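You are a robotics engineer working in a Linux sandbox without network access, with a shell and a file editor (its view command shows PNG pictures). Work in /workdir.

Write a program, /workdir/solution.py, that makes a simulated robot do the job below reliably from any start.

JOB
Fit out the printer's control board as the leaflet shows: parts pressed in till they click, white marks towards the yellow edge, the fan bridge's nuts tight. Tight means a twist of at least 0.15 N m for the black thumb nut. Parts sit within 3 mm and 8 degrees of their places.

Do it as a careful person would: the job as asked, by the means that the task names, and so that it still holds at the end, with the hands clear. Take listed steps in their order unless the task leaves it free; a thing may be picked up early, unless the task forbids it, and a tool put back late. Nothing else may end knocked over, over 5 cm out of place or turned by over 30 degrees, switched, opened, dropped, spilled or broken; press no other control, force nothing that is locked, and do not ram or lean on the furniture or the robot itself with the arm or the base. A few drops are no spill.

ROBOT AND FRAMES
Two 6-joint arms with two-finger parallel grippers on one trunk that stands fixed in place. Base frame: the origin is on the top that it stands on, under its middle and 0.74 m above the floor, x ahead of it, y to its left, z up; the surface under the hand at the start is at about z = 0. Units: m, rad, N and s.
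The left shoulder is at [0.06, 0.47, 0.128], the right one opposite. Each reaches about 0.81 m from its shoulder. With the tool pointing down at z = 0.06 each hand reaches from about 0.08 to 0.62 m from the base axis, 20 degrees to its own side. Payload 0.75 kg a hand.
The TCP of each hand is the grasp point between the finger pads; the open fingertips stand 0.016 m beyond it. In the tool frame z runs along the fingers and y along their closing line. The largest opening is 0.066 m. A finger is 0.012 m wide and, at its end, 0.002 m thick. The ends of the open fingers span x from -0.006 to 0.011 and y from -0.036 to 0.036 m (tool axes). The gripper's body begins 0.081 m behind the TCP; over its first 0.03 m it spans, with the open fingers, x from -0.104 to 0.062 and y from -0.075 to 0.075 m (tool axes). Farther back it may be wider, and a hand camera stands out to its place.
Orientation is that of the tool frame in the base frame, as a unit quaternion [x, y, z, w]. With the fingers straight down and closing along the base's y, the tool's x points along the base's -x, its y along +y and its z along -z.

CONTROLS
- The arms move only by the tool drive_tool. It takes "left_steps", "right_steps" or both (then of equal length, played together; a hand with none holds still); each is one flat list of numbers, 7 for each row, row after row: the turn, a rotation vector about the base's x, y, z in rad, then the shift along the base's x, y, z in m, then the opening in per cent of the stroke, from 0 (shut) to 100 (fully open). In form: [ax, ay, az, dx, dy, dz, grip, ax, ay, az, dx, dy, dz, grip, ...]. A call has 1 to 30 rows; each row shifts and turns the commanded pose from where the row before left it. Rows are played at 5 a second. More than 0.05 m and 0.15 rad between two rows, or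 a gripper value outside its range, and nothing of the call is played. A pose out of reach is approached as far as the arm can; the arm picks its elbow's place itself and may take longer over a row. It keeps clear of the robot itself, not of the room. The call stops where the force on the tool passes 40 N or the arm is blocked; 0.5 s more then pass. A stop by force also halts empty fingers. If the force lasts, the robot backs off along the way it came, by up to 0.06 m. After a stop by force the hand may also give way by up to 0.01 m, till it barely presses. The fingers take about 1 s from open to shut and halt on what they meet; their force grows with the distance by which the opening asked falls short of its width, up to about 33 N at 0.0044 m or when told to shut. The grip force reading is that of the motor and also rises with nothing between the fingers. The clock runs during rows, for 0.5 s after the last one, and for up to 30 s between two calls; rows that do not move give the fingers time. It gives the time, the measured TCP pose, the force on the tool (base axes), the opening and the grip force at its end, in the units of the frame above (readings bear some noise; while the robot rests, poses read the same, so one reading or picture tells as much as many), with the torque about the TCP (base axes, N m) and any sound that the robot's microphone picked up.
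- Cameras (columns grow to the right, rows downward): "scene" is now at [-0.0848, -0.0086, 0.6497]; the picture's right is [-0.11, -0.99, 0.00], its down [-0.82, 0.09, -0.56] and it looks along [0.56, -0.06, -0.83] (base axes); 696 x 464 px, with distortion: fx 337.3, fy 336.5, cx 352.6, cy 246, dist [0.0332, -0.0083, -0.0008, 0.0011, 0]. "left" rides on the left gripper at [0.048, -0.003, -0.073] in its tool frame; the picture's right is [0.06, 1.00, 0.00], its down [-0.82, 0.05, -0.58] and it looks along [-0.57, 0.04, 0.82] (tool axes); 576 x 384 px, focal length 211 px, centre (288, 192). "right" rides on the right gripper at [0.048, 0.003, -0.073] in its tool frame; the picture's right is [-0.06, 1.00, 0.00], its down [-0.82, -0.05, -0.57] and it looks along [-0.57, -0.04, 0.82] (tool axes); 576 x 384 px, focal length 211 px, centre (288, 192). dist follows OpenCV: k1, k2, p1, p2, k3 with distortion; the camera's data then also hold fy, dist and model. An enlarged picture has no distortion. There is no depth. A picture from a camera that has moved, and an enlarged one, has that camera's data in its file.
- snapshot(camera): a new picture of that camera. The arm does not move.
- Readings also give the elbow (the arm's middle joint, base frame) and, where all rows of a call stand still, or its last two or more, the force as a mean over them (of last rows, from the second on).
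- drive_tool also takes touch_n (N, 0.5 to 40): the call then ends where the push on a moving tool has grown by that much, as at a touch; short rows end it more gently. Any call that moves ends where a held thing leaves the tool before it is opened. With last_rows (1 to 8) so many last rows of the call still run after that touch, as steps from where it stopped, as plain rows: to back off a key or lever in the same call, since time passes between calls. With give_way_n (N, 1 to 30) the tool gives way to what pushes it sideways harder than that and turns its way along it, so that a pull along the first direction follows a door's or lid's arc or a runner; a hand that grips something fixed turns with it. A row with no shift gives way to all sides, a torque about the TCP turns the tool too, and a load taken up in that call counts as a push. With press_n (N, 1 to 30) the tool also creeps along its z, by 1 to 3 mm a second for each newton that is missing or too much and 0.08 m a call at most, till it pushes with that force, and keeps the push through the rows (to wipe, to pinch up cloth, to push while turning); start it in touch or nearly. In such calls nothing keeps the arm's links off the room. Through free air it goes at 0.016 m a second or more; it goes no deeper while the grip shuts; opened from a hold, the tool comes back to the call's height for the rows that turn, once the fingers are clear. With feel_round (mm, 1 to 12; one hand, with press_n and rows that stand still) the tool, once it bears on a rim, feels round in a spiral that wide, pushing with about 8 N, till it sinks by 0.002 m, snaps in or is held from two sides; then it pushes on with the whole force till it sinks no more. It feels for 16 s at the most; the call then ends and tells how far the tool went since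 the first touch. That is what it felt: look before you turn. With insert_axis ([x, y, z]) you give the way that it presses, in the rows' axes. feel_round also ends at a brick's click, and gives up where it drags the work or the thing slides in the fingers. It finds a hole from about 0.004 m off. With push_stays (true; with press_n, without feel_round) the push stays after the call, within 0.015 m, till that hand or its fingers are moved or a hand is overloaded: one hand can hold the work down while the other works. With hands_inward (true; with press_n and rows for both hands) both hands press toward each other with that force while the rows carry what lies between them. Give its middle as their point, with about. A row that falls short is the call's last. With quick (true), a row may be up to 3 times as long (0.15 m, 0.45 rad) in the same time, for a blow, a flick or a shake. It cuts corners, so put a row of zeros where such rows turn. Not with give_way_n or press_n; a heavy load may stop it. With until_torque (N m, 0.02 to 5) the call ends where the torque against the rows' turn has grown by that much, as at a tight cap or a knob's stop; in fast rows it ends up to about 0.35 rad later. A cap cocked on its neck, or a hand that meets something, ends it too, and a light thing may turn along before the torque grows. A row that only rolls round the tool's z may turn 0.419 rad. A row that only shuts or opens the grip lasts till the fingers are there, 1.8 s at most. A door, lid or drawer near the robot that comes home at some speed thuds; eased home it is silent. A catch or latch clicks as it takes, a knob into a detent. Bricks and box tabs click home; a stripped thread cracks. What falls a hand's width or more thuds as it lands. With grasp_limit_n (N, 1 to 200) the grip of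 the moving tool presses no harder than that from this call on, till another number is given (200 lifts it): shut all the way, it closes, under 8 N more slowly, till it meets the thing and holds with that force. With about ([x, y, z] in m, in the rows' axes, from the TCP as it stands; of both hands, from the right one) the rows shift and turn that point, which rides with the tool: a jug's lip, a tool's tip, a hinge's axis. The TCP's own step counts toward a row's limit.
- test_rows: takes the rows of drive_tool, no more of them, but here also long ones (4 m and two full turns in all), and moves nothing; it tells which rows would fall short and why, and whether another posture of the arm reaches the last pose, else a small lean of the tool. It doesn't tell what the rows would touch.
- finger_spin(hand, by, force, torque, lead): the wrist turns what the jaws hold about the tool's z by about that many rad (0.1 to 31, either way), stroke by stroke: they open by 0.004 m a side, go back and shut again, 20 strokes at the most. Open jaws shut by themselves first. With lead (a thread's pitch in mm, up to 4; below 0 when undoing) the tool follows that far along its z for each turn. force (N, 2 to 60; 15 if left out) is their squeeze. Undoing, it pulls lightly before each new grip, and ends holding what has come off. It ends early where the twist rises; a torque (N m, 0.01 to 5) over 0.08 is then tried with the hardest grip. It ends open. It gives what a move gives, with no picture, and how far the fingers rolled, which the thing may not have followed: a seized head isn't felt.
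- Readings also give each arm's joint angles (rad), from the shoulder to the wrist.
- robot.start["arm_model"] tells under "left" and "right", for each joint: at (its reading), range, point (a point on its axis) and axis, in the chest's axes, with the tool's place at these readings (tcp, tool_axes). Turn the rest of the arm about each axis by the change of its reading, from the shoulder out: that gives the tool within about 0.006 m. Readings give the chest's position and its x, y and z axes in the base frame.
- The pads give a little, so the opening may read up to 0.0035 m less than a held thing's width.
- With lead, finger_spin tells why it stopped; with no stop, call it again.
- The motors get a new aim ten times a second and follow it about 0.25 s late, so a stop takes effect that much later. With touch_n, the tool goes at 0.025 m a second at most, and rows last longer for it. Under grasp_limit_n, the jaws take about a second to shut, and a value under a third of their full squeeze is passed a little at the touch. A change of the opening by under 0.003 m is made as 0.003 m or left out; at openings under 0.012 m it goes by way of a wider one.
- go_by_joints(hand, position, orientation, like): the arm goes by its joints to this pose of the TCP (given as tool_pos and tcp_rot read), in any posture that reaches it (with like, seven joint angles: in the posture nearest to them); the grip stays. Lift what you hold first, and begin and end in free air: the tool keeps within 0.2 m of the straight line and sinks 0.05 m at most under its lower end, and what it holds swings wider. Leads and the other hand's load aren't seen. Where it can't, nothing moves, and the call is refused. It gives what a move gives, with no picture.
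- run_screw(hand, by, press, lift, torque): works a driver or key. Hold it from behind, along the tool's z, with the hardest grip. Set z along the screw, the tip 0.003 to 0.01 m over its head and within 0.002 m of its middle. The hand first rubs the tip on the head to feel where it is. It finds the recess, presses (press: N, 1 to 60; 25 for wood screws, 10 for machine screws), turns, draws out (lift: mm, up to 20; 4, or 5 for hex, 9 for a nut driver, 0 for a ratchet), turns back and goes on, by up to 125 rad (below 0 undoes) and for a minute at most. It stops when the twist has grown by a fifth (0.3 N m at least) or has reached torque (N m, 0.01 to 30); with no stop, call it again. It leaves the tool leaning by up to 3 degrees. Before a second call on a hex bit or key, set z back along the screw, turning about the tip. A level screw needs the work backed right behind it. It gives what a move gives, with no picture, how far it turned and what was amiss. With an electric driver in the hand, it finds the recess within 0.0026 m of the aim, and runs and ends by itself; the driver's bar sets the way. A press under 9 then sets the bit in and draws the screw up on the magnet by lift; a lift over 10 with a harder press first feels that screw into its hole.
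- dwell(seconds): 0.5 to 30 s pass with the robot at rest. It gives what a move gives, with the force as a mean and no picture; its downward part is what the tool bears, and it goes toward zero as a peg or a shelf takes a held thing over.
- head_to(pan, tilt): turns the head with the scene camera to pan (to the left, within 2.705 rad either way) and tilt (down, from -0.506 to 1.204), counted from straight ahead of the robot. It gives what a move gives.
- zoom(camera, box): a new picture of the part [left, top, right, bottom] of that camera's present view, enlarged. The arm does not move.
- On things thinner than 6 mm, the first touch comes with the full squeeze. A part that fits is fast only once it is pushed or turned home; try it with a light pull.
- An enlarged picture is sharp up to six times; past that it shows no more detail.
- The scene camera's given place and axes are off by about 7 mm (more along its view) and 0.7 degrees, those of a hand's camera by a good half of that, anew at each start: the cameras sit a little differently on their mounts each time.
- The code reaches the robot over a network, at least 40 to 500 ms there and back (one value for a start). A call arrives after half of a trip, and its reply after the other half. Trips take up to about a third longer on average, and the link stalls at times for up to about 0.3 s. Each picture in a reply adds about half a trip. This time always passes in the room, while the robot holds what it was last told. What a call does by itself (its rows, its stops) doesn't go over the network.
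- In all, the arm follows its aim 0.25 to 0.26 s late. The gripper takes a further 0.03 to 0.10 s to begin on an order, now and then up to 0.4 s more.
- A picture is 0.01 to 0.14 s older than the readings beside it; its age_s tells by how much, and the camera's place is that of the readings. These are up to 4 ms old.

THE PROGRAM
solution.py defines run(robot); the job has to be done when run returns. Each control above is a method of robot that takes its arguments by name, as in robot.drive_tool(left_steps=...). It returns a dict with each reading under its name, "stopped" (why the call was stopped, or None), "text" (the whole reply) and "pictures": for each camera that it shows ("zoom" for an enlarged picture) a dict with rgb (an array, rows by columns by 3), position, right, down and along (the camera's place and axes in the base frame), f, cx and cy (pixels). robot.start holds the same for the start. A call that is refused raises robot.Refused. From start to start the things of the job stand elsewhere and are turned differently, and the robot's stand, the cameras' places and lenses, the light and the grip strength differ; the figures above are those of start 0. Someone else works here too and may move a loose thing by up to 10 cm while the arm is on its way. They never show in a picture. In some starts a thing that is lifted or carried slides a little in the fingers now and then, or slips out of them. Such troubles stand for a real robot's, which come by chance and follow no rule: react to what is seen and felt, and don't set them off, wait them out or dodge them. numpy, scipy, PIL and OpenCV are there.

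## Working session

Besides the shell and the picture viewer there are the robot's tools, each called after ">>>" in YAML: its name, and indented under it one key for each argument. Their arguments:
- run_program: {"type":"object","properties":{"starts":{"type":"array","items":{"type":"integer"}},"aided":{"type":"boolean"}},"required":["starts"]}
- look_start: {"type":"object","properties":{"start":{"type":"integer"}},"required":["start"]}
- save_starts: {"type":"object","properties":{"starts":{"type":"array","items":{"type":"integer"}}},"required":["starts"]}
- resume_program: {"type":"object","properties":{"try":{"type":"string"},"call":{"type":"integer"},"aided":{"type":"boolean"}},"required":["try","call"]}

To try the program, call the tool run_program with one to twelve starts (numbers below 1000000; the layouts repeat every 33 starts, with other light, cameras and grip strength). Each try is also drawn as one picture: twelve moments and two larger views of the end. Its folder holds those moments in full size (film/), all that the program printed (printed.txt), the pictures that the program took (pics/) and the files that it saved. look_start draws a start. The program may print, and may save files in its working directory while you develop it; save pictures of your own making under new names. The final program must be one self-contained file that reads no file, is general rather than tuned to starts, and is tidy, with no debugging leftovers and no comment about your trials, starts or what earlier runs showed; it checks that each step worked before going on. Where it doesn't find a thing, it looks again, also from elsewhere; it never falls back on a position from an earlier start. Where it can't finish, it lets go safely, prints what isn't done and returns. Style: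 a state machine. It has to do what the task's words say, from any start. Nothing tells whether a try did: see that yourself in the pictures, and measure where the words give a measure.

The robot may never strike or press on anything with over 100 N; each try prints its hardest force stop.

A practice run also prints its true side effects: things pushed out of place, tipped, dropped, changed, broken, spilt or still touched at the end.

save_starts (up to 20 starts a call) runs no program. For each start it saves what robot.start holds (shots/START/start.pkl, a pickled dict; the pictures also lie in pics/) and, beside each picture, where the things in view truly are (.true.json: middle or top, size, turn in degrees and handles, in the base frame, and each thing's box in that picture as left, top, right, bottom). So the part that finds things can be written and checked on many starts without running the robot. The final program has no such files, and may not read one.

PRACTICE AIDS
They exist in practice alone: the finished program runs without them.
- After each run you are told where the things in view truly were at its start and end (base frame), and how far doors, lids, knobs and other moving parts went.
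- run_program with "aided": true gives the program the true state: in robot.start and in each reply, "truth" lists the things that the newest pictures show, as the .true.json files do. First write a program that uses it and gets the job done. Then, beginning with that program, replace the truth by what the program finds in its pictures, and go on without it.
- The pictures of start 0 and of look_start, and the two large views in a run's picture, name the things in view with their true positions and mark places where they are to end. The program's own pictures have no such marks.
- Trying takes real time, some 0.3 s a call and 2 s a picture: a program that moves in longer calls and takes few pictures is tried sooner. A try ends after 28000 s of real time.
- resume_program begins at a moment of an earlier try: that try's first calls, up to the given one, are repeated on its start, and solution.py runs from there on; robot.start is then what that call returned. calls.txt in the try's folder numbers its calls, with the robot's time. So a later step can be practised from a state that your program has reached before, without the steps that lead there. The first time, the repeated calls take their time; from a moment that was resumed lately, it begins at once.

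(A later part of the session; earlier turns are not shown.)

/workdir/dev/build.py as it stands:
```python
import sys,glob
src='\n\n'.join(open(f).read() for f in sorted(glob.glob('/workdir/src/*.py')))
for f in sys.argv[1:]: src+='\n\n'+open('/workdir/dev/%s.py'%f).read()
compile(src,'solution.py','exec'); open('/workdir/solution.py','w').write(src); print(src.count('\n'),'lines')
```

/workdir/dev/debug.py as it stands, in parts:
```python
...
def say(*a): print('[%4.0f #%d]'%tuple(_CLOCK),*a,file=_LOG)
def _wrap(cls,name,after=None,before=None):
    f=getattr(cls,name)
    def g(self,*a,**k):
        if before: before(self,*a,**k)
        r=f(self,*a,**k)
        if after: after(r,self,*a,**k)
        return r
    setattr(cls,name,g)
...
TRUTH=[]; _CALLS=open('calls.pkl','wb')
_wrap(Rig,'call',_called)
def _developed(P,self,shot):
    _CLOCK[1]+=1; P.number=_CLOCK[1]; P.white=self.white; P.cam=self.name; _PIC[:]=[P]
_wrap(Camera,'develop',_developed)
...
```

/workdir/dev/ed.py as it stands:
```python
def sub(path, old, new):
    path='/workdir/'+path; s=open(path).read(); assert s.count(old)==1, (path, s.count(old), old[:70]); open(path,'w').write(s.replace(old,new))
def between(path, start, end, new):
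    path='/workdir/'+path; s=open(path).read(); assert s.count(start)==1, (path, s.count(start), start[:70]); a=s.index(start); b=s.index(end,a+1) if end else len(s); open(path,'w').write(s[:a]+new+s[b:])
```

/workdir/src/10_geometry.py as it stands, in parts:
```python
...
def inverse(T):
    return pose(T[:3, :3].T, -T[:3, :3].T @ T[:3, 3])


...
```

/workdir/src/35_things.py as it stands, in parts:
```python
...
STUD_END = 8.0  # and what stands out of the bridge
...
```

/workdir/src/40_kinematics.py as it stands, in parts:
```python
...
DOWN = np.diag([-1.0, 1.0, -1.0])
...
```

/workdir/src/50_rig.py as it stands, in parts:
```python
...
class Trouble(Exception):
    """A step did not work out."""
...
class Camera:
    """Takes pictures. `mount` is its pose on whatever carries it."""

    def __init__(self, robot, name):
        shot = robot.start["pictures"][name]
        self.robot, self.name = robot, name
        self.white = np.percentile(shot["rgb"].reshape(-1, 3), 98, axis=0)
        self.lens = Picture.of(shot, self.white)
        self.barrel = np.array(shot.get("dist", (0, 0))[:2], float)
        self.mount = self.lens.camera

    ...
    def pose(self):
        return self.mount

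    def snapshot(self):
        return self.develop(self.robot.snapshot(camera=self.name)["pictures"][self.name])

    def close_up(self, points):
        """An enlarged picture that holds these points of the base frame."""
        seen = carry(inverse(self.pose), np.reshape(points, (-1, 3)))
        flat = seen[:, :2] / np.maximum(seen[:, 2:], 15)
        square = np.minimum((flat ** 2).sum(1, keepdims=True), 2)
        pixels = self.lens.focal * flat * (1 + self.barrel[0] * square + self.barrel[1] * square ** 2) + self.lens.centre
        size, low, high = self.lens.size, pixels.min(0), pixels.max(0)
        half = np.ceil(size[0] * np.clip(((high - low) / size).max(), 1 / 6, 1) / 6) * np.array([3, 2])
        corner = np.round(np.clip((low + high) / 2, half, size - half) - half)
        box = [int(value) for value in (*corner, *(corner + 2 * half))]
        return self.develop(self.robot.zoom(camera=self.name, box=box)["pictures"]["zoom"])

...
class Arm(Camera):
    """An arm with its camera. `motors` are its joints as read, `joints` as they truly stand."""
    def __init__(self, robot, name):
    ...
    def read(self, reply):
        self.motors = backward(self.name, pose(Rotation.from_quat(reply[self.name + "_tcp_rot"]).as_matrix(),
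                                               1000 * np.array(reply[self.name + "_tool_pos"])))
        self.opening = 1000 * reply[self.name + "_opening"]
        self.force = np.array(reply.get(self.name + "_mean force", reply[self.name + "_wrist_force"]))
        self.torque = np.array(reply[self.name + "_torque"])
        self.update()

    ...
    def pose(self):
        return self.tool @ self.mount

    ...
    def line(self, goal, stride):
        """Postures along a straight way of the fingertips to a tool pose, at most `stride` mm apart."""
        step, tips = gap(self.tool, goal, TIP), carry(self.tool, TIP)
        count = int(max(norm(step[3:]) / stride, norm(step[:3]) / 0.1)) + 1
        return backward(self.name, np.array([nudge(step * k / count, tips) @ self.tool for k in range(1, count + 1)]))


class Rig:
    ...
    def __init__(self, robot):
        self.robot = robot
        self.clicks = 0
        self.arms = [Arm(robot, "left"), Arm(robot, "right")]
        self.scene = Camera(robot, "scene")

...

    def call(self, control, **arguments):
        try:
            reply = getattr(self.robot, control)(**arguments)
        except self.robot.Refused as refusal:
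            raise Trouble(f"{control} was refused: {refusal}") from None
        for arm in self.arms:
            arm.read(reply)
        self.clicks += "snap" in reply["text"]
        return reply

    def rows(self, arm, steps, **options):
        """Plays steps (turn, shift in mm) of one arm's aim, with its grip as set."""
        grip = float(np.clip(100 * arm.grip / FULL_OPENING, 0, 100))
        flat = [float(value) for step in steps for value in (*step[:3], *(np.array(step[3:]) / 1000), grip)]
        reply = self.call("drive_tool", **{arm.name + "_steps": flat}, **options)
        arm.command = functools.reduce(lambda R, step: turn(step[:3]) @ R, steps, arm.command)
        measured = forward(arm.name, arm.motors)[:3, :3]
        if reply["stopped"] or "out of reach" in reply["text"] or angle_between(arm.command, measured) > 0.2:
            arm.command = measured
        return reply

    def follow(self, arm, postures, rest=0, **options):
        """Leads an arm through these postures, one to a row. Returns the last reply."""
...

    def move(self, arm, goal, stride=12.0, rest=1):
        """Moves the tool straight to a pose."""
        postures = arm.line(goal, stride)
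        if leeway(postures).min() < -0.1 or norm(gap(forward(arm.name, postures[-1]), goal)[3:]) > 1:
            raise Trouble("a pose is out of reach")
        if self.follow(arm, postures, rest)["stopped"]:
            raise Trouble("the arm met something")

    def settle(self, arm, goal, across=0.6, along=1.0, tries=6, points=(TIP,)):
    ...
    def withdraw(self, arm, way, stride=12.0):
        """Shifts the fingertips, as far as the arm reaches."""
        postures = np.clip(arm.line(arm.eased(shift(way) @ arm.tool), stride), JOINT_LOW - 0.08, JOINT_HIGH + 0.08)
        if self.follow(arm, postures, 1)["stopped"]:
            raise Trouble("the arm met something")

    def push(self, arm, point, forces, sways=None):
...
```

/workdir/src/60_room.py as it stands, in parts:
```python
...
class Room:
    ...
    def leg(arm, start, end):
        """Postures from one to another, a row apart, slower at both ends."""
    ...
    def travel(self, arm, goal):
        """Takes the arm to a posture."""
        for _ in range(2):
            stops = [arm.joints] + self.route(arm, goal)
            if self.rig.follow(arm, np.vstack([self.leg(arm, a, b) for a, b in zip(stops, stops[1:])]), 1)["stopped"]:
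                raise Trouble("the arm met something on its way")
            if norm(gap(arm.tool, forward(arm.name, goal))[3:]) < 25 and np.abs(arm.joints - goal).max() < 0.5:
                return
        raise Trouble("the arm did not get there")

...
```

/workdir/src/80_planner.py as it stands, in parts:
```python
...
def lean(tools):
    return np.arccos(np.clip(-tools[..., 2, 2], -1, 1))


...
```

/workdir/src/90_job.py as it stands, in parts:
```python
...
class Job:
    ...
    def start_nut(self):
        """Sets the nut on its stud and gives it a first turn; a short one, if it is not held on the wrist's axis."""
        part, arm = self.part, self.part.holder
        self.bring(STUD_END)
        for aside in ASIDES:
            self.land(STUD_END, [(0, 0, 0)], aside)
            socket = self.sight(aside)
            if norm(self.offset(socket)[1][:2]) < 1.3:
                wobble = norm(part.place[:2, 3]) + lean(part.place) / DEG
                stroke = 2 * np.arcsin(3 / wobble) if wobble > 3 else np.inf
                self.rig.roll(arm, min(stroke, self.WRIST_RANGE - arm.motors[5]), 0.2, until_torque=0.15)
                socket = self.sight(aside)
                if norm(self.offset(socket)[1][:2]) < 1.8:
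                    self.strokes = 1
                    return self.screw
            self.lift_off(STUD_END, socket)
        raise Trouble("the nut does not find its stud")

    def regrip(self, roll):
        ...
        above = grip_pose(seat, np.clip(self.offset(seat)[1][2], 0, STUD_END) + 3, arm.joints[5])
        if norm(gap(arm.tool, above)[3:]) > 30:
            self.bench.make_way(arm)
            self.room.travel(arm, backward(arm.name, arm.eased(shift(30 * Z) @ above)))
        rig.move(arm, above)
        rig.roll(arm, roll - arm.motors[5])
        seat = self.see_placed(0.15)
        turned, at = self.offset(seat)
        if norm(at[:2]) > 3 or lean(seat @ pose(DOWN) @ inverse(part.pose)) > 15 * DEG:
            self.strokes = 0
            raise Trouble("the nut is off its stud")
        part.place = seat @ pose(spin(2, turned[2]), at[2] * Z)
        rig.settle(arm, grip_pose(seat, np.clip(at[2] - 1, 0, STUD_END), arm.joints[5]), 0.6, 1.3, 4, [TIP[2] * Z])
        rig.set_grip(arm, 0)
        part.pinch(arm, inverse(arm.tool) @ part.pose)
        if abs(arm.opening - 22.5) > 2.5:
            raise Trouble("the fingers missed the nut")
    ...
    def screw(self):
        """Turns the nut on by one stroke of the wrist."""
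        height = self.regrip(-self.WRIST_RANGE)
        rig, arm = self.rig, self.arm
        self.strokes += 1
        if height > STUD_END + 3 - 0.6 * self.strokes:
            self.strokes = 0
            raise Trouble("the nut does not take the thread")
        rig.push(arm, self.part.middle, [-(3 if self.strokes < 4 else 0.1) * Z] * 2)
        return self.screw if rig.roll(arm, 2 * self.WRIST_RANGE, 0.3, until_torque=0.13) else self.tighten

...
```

```bash
cd /workdir && python3 - <<'EOF'
exec(open('/workdir/dev/ed.py').read())
J='src/90_job.py'; R='src/50_rig.py'
sub(J,'lean(seat @ pose(DOWN) @ inverse(part.pose))','lean(pose(DOWN) @ inverse(seat) @ part.pose)')
sub(J,'''                    self.strokes = 1
                    return self.screw''','''                    self.strokes, part.sure = 1, np.inf
                    return self.screw''')
sub(J,'''        if height > STUD_END + 3 - 0.6 * self.strokes:
            self.strokes = 0
            raise Trouble("the nut does not take the thread")
''','''        if height > max(5, STUD_END + 3 - 0.6 * self.strokes):
            self.strokes = 0
            raise Trouble("the nut does not take the thread")
        if self.strokes > 16:
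            raise Trouble("the nut does not get tight")
''')
sub(R,'''    def __init__(self, robot, name):
        shot = robot.start["pictures"][name]
        self.robot, self.name = robot, name
''','''    def __init__(self, rig, name):
        shot = rig.robot.start["pictures"][name]
        self.rig, self.name = rig, name
''')
sub(R,'self.robot.snapshot(camera=self.name)','self.rig.ask("snapshot", camera=self.name)')
sub(R,'self.robot.zoom(camera=self.name, box=box)','self.rig.ask("zoom", camera=self.name, box=box)')
sub(R,'''    def __init__(self, robot, name):
        super().__init__(robot, name)
        self.offsets = np.zeros(6)
        self.read(robot.start)''','''    def __init__(self, rig, name):
        super().__init__(rig, name)
        self.offsets = np.zeros(6)
        self.read(rig.robot.start)''')
sub(R,'''[Arm(robot, "left"), Arm(robot, "right")]
        self.scene = Camera(robot, "scene")''','''[Arm(self, "left"), Arm(self, "right")]
        self.scene = Camera(self, "scene")''')
between(R,'    def call(self, control','    def rows(','''    def ask(self, control, **arguments):
        """Calls a control, and listens for clicks."""
        try:
            reply = getattr(self.robot, control)(**arguments)
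        except self.robot.Refused as refusal:
            raise Trouble(f"{control} was refused: {refusal}") from None
        self.clicks += "snap" in "".join(line for line in reply["text"].splitlines() if line.startswith("heard")).split("snapshot")[0]
        return reply

    def call(self, control, **arguments):
        """Calls a control that moves the arms."""
        reply = self.ask(control, **arguments)
        for arm in self.arms:
            arm.read(reply)
        return reply

''')
sub(R,'''self.clicks += "snap" in "".join(line for line in reply["text"].splitlines() if line.startswith("heard")).split("snapshot")[0]''','''self.clicks += any("heard" in line and "snap" in line for line in reply["text"].splitlines())''')
sub(R,'''        if self.follow(arm, postures, rest)["stopped"]:
            raise Trouble("the arm met something")
''','''        self.lead(arm, postures, rest)
''')
sub(R,'''        if self.follow(arm, postures, 1)["stopped"]:
            raise Trouble("the arm met something")
''','''        self.lead(arm, postures)
''')
sub(R,'''    def move(self, arm, goal''','''    def lead(self, arm, postures, rest=1):
        """The same, where nothing should stop the arm."""
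        stopped = self.follow(arm, postures, rest)["stopped"]
        if stopped:
            raise Trouble(stopped)

    def move(self, arm, goal''')
sub('src/60_room.py','''            if self.rig.follow(arm, np.vstack([self.leg(arm, a, b) for a, b in zip(stops, stops[1:])]), 1)["stopped"]:
                raise Trouble("the arm met something on its way")
''','''            self.rig.lead(arm, np.vstack([self.leg(arm, a, b) for a, b in zip(stops, stops[1:])]))
''')
sub('dev/debug.py',"_wrap(Rig,'call',_called)","_wrap(Rig,'call',_called)\n_wrap(Rig,'ask',lambda r,s,c,**k: c in('zoom','snapshot') and 'heard' in r['text'] and say('   reply',c,[l for l in r['text'].split('\\n') if 'heard' in l]))")
EOF
grep -h "heard" runs/02[678]*/log.txt | sed -E 's/.*reply//' | cut -c1-120 | sort | uniq -c; python3 dev/build.py debug x7
```

```text
     14  drive_tool None heard: snap
      1  drive_tool None heard: thud
2946 lines
```

>>> run_program:
  starts: [12,17,24,1,0,32]

```text
start 12: the program ran to its end; ended at 465 s after 330 calls; force stops 0; side effects: none; picture: runs/031_start12/film.png
truly, at the start (base frame, m): fan bridge middle [0.435, 0.145, 0.016], turned -90.0 degrees; blue driver module middle [0.372, 0.151, 0.016], turned 148.0 degrees; blue driver module middle [0.451, 0.282, 0.011], turned 101.0 degrees; gold driver module middle [0.339, 0.086, 0.016], turned 73.0 degrees; gold driver module middle [0.5, 0.162, 0.008], turned -61.0 degrees; red driver module middle [0.393, 0.283, 0.01], turned 76.0 degrees; processor module middle [0.301, 0.239, 0.015], turned 0.0 degrees; wireless module middle [0.297, 0.155, 0.015], turned 66.0 degrees; plug-in relay middle [0.124, 0.283, 0.008], turned 25.0 degrees; plug-in relay middle [0.202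, 0.028, 0.016], turned 42.0 degrees; red fuse middle [0.329, -0.422, 0.011], turned 160.0 degrees; blue fuse middle [0.243, -0.458, 0.011], turned 152.0 degrees; yellow fuse middle [0.323, -0.283, 0.011], turned 111.0 degrees; green terminal block middle [0.15, -0.342, 0.007], turned 69.0 degrees; green terminal block middle [0.335, -0.369, 0.015], turned 104.0 degrees; orange terminal block middle [0.352, -0.478, 0.012], turned -14.0 degrees
truly, at the end (base frame, m): fan bridge middle [0.378, -0.1, 0.103], turned -90.0 degrees; blue driver module middle [0.372, 0.151, 0.016], turned 148.0 degrees; blue driver module middle [0.451, 0.283, 0.01], turned 99.0 degrees; gold driver module middle [0.339, 0.086, 0.016], turned 73.0 degrees; gold driver module middle [0.5, 0.162, 0.008], turned -61.0 degrees; red driver module middle [0.392, 0.282, 0.008], turned -110.0 degrees; processor module middle [0.301, 0.239, 0.015], turned 0.0 degrees; wireless module middle [0.297, 0.155, 0.015], turned 66.0 degrees; plug-in relay middle [0.124, 0.283, 0.008], turned 25.0 degrees; plug-in relay middle [0.202, 0.028, 0.016], turned 42.0 degrees; red fuse middle [0.328, -0.422, 0.011], turned 161.0 degrees; blue fuse middle [0.243, -0.458, 0.011], turned 152.0 degrees; yellow fuse middle [0.323, -0.283, 0.011], turned 113.0 degrees; green terminal block middle [0.15, -0.342, 0.007], turned 69.0 degrees; green terminal block middle [0.335, -0.369, 0.015], turned 104.0 degrees; orange terminal block middle [0.352, -0.478, 0.012], turned -11.0 degrees

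start 17: the program ran to its end; ended at 598 s after 393 calls; force stops 0; side effects: none; picture: runs/031_start17/film.png
truly, at the start (base frame, m): fan bridge middle [0.435, 0.345, 0.016], turned -90.0 degrees; blue driver module middle [0.341, 0.491, 0.009], turned 83.0 degrees; blue driver module middle [0.506, 0.369, 0.012], turned 2.0 degrees; gold driver module middle [0.354, 0.293, 0.016], turned 31.0 degrees; gold driver module middle [0.335, 0.384, 0.016], turned 178.0 degrees; red driver module middle [0.334, 0.24, 0.016], turned 111.0 degrees; processor module middle [0.3, 0.405, 0.015], turned -90.0 degrees; wireless module middle [0.313, 0.318, 0.015], turned -70.0 degrees; plug-in relay middle [0.226, 0.503, 0.008], turned 120.0 degrees; plug-in relay middle [0.226, 0.263, 0.016], turned 172.0 degrees; red fuse middle [0.314, -0.026, 0.011], turned 63.0 degrees; blue fuse middle [0.154, -0.071, 0.003], turned -147.0 degrees; yellow fuse middle [0.116, -0.256, 0.003], turned -127.0 degrees; green terminal block middle [0.063, -0.154, 0.007], turned 1.0 degrees; green terminal block middle [0.215, -0.239, 0.015], turned 13.0 degrees; orange terminal block middle [0.309, -0.345, 0.007], turned 33.0 degrees
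truly, at the end (base frame, m): fan bridge middle [0.376, 0.099, 0.103], turned 88.0 degrees; blue driver module middle [0.341, 0.491, 0.009], turned 83.0 degrees; blue driver module middle [0.506, 0.369, 0.012], turned 2.0 degrees; gold driver module middle [0.354, 0.293, 0.016], turned 31.0 degrees; gold driver module middle [0.335, 0.384, 0.016], turned 178.0 degrees; red driver module middle [0.334, 0.24, 0.016], turned 111.0 degrees; processor module middle [0.3, 0.405, 0.015], turned -90.0 degrees; wireless module middle [0.313, 0.318, 0.015], turned -70.0 degrees; plug-in relay middle [0.226, 0.503, 0.008], turned 120.0 degrees; plug-in relay middle [0.226, 0.263, 0.016], turned 173.0 degrees; red fuse middle [0.314, -0.026, 0.011], turned 64.0 degrees; blue fuse middle [0.154, -0.071, 0.003], turned -147.0 degrees; yellow fuse middle [0.116, -0.256, 0.003], turned -127.0 degrees; green terminal block middle [0.063, -0.154, 0.007], turned 1.0 degrees; green terminal block middle [0.215, -0.239, 0.015], turned 13.0 degrees; orange terminal block middle [0.309, -0.345, 0.007], turned 33.0 degrees
put_down: the thumb nut had to be set down
put_down: the thumb nut had to be set down

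start 24: the program ran to its end; ended at 608 s after 372 calls; force stops 0; side effects: none; picture: runs/031_start24/film.png
truly, at the start (base frame, m): fan bridge middle [0.435, 0.145, 0.016], turned -90.0 degrees; blue driver module middle [0.297, 0.062, 0.016], turned -159.0 degrees; blue driver module middle [0.387, 0.23, 0.016], turned 38.0 degrees; gold driver module middle [0.358, 0.291, 0.011], turned 124.0 degrees; gold driver module middle [0.346, 0.104, 0.016], turned -156.0 degrees; red driver module middle [0.328, 0.279, 0.011], turned 90.0 degrees; processor module middle [0.353, 0.16, 0.015], turned 175.0 degrees; wireless module middle [0.3, 0.125, 0.015], turned -90.0 degrees; plug-in relay middle [0.087, 0.286, 0.008], turned -156.0 degrees; plug-in relay middle [0.12, 0.035, 0.008], turned 103.0 degrees; red fuse middle [0.344, -0.271, 0.011], turned -123.0 degrees; blue fuse middle [0.063, -0.281, 0.003], turned -2.0 degrees; yellow fuse middle [0.343, -0.303, 0.011], turned -136.0 degrees; green terminal block middle [0.278, -0.343, 0.015], turned -75.0 degrees; green terminal block middle [0.275, -0.292, 0.015], turned -157.0 degrees; orange terminal block middle [0.214, -0.385, 0.015], turned -117.0 degrees
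truly, at the end (base frame, m): fan bridge middle [0.371, -0.102, 0.103], turned -90.0 degrees; blue driver module middle [0.297, 0.062, 0.016], turned -159.0 degrees; blue driver module middle [0.387, 0.23, 0.016], turned 38.0 degrees; gold driver module middle [0.358, 0.291, 0.011], turned 124.0 degrees; gold driver module middle [0.346, 0.104, 0.016], turned -156.0 degrees; red driver module middle [0.328, 0.28, 0.011], turned 90.0 degrees; processor module middle [0.353, 0.16, 0.015], turned 175.0 degrees; wireless module middle [0.3, 0.125, 0.015], turned -90.0 degrees; plug-in relay middle [0.087, 0.286, 0.008], turned -156.0 degrees; plug-in relay middle [0.12, 0.035, 0.008], turned 103.0 degrees; red fuse middle [0.344, -0.271, 0.011], turned -124.0 degrees; blue fuse middle [0.063, -0.281, 0.003], turned -2.0 degrees; yellow fuse middle [0.343, -0.303, 0.011], turned -137.0 degrees; green terminal block middle [0.278, -0.343, 0.015], turned -75.0 degrees; green terminal block middle [0.275, -0.293, 0.015], turned -157.0 degrees; orange terminal block middle [0.214, -0.385, 0.015], turned -117.0 degrees
pick: stopped in row 3 (right hand): the held thing left the tool; the commanded pose is now the measured one
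inspect: the thumb nut has slipped out

start 1: the program ran to its end; ended at 327 s after 211 calls; force stops 0; side effects: none; picture: runs/031_start1/film.png
truly, at the start (base frame, m): fan bridge middle [0.453, 0.27, 0.016], turned 110.0 degrees; blue driver module middle [0.374, 0.331, 0.008], turned -167.0 degrees; blue driver module middle [0.283, 0.372, 0.012], turned 160.0 degrees; gold driver module middle [0.34, 0.174, 0.016], turned 57.0 degrees; gold driver module middle [0.32, 0.125, 0.016], turned 7.0 degrees; red driver module middle [0.36, 0.1, 0.02], turned -90.0 degrees; processor module middle [0.314, 0.24, 0.015], turned 77.0 degrees; wireless module middle [0.3, 0.175, 0.015], turned -90.0 degrees; plug-in relay middle [0.103, 0.311, 0.008], turned 54.0 degrees; plug-in relay middle [0.216, 0.197, 0.016], turned -122.0 degrees; red fuse middle [0.31, -0.229, 0.011], turned 153.0 degrees; blue fuse middle [0.203, -0.21, 0.011], turned 173.0 degrees; yellow fuse middle [0.343, -0.182, 0.011], turned -26.0 degrees; green terminal block middle [0.365, -0.353, 0.015], turned -115.0 degrees; green terminal block middle [0.064, -0.33, 0.007], turned 179.0 degrees; orange terminal block middle [0.144, -0.23, 0.007], turned 180.0 degrees
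truly, at the end (base frame, m): fan bridge middle [0.395, -0.073, 0.104], turned -100.0 degrees; blue driver module middle [0.374, 0.331, 0.008], turned -167.0 degrees; blue driver module middle [0.283, 0.372, 0.012], turned 160.0 degrees; gold driver module middle [0.34, 0.174, 0.016], turned 57.0 degrees; gold driver module middle [0.32, 0.125, 0.016], turned 7.0 degrees; red driver module middle [0.36, 0.1, 0.02], turned -90.0 degrees; processor module middle [0.314, 0.24, 0.015], turned 77.0 degrees; wireless module middle [0.3, 0.175, 0.015], turned -90.0 degrees; plug-in relay middle [0.103, 0.311, 0.008], turned 54.0 degrees; plug-in relay middle [0.216, 0.197, 0.016], turned -122.0 degrees; red fuse middle [0.31, -0.229, 0.011], turned 153.0 degrees; blue fuse middle [0.203, -0.21, 0.011], turned 174.0 degrees; yellow fuse middle [0.342, -0.184, 0.011], turned -22.0 degrees; green terminal block middle [0.427, -0.36, 0.015], turned -115.0 degrees; green terminal block middle [0.064, -0.33, 0.007], turned 179.0 degrees; orange terminal block middle [0.144, -0.23, 0.007], turned 180.0 degrees
put_down: the thumb nut had to be set down
screw: the thumb nut is not to be made out at its place
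screw: the thumb nut is not to be made out at its place
screw: the thumb nut is not to be made out at its place
screw: the thumb nut is not to be made out at its place
Not done: thumb nut, thumb nut

start 0: the program ran to its end; ended at 619 s after 347 calls; force stops 0; side effects: none; picture: runs/031_start0/film.png
truly, at the start (base frame, m): fan bridge middle [0.385, 0.245, 0.016], turned -90.0 degrees; blue driver module middle [0.255, 0.2, 0.016], turned -123.0 degrees; blue driver module middle [0.261, 0.388, 0.012], turned 67.0 degrees; gold driver module middle [0.259, 0.14, 0.016], turned -19.0 degrees; gold driver module middle [0.334, 0.378, 0.012], turned 90.0 degrees; red driver module middle [0.333, 0.262, 0.016], turned 0.0 degrees; processor module middle [0.265, 0.274, 0.015], turned 78.0 degrees; wireless module middle [0.446, 0.289, 0.009], turned 135.0 degrees; plug-in relay middle [0.082, 0.29, 0.008], turned -135.0 degrees; plug-in relay middle [0.082, 0.13, 0.008], turned 13.0 degrees; red fuse middle [0.152, -0.218, 0.011], turned 135.0 degrees; blue fuse middle [0.232, -0.191, 0.011], turned -176.0 degrees; yellow fuse middle [0.285, -0.245, 0.011], turned -3.0 degrees; green terminal block middle [0.316, -0.367, 0.015], turned -116.0 degrees; green terminal block middle [0.155, -0.313, 0.015], turned -96.0 degrees; orange terminal block middle [0.091, -0.132, 0.007], turned 165.0 degrees
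truly, at the end (base frame, m): fan bridge middle [0.33, -0.001, 0.103], turned 89.0 degrees; blue driver module middle [0.255, 0.2, 0.016], turned -123.0 degrees; blue driver module middle [0.261, 0.388, 0.012], turned 67.0 degrees; gold driver module middle [0.259, 0.14, 0.016], turned -19.0 degrees; gold driver module middle [0.334, 0.378, 0.012], turned 90.0 degrees; red driver module middle [0.333, 0.262, 0.016], turned 0.0 degrees; processor module middle [0.265, 0.274, 0.015], turned 78.0 degrees; wireless module middle [0.446, 0.289, 0.009], turned 135.0 degrees; plug-in relay middle [0.082, 0.29, 0.008], turned -135.0 degrees; plug-in relay middle [0.082, 0.13, 0.008], turned 13.0 degrees; red fuse middle [0.151, -0.218, 0.011], turned 135.0 degrees; blue fuse middle [0.232, -0.191, 0.011], turned -176.0 degrees; yellow fuse middle [0.285, -0.245, 0.011], turned -4.0 degrees; green terminal block middle [0.315, -0.367, 0.015], turned -116.0 degrees; green terminal block middle [0.155, -0.313, 0.015], turned -96.0 degrees; orange terminal block middle [0.091, -0.132, 0.007], turned 165.0 degrees
put_down: the thumb nut had to be set down

start 32: the program ran to its end; ended at 513 s after 358 calls; force stops 0; side effects: none; picture: runs/031_start32/film.png
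truly, at the start (base frame, m): fan bridge middle [0.435, 0.145, 0.016], turned -90.0 degrees; blue driver module middle [0.364, 0.104, 0.016], turned 99.0 degrees; blue driver module middle [0.338, 0.263, 0.016], turned 102.0 degrees; gold driver module middle [0.324, 0.349, 0.012], turned 146.0 degrees; gold driver module middle [0.486, 0.235, 0.016], turned -94.0 degrees; red driver module middle [0.377, 0.213, 0.016], turned -107.0 degrees; processor module middle [0.306, 0.115, 0.015], turned -2.0 degrees; wireless module middle [0.302, 0.067, 0.015], turned 154.0 degrees; plug-in relay middle [0.125, 0.286, 0.008], turned 117.0 degrees; plug-in relay middle [0.255, 0.147, 0.016], turned -159.0 degrees; red fuse middle [0.371, -0.553, 0.003], turned -36.0 degrees; blue fuse middle [0.349, -0.297, 0.011], turned -171.0 degrees; yellow fuse middle [0.191, -0.342, 0.009], turned 171.0 degrees; green terminal block middle [0.357, -0.502, 0.007], turned -132.0 degrees; green terminal block middle [0.356, -0.236, 0.015], turned -119.0 degrees; orange terminal block middle [0.082, -0.292, 0.007], turned -24.0 degrees
truly, at the end (base frame, m): fan bridge middle [0.377, -0.104, 0.103], turned 88.0 degrees; blue driver module middle [0.364, 0.104, 0.016], turned 99.0 degrees; blue driver module middle [0.338, 0.264, 0.016], turned 102.0 degrees; gold driver module middle [0.324, 0.349, 0.012], turned 146.0 degrees; gold driver module middle [0.486, 0.235, 0.016], turned -94.0 degrees; red driver module middle [0.377, 0.213, 0.016], turned -107.0 degrees; processor module middle [0.306, 0.115, 0.015], turned -2.0 degrees; wireless module middle [0.302, 0.067, 0.015], turned 154.0 degrees; plug-in relay middle [0.125, 0.286, 0.008], turned 117.0 degrees; plug-in relay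 middle [0.255, 0.147, 0.016], turned -159.0 degrees; red fuse middle [0.371, -0.553, 0.003], turned -36.0 degrees; blue fuse middle [0.349, -0.296, 0.011], turned -171.0 degrees; yellow fuse middle [0.19, -0.342, 0.008], turned 175.0 degrees; green terminal block middle [0.357, -0.502, 0.007], turned -132.0 degrees; green terminal block middle [0.356, -0.236, 0.015], turned -119.0 degrees; orange terminal block middle [0.082, -0.292, 0.007], turned -24.0 degrees
check_bridge: the fan bridge sits askew
```

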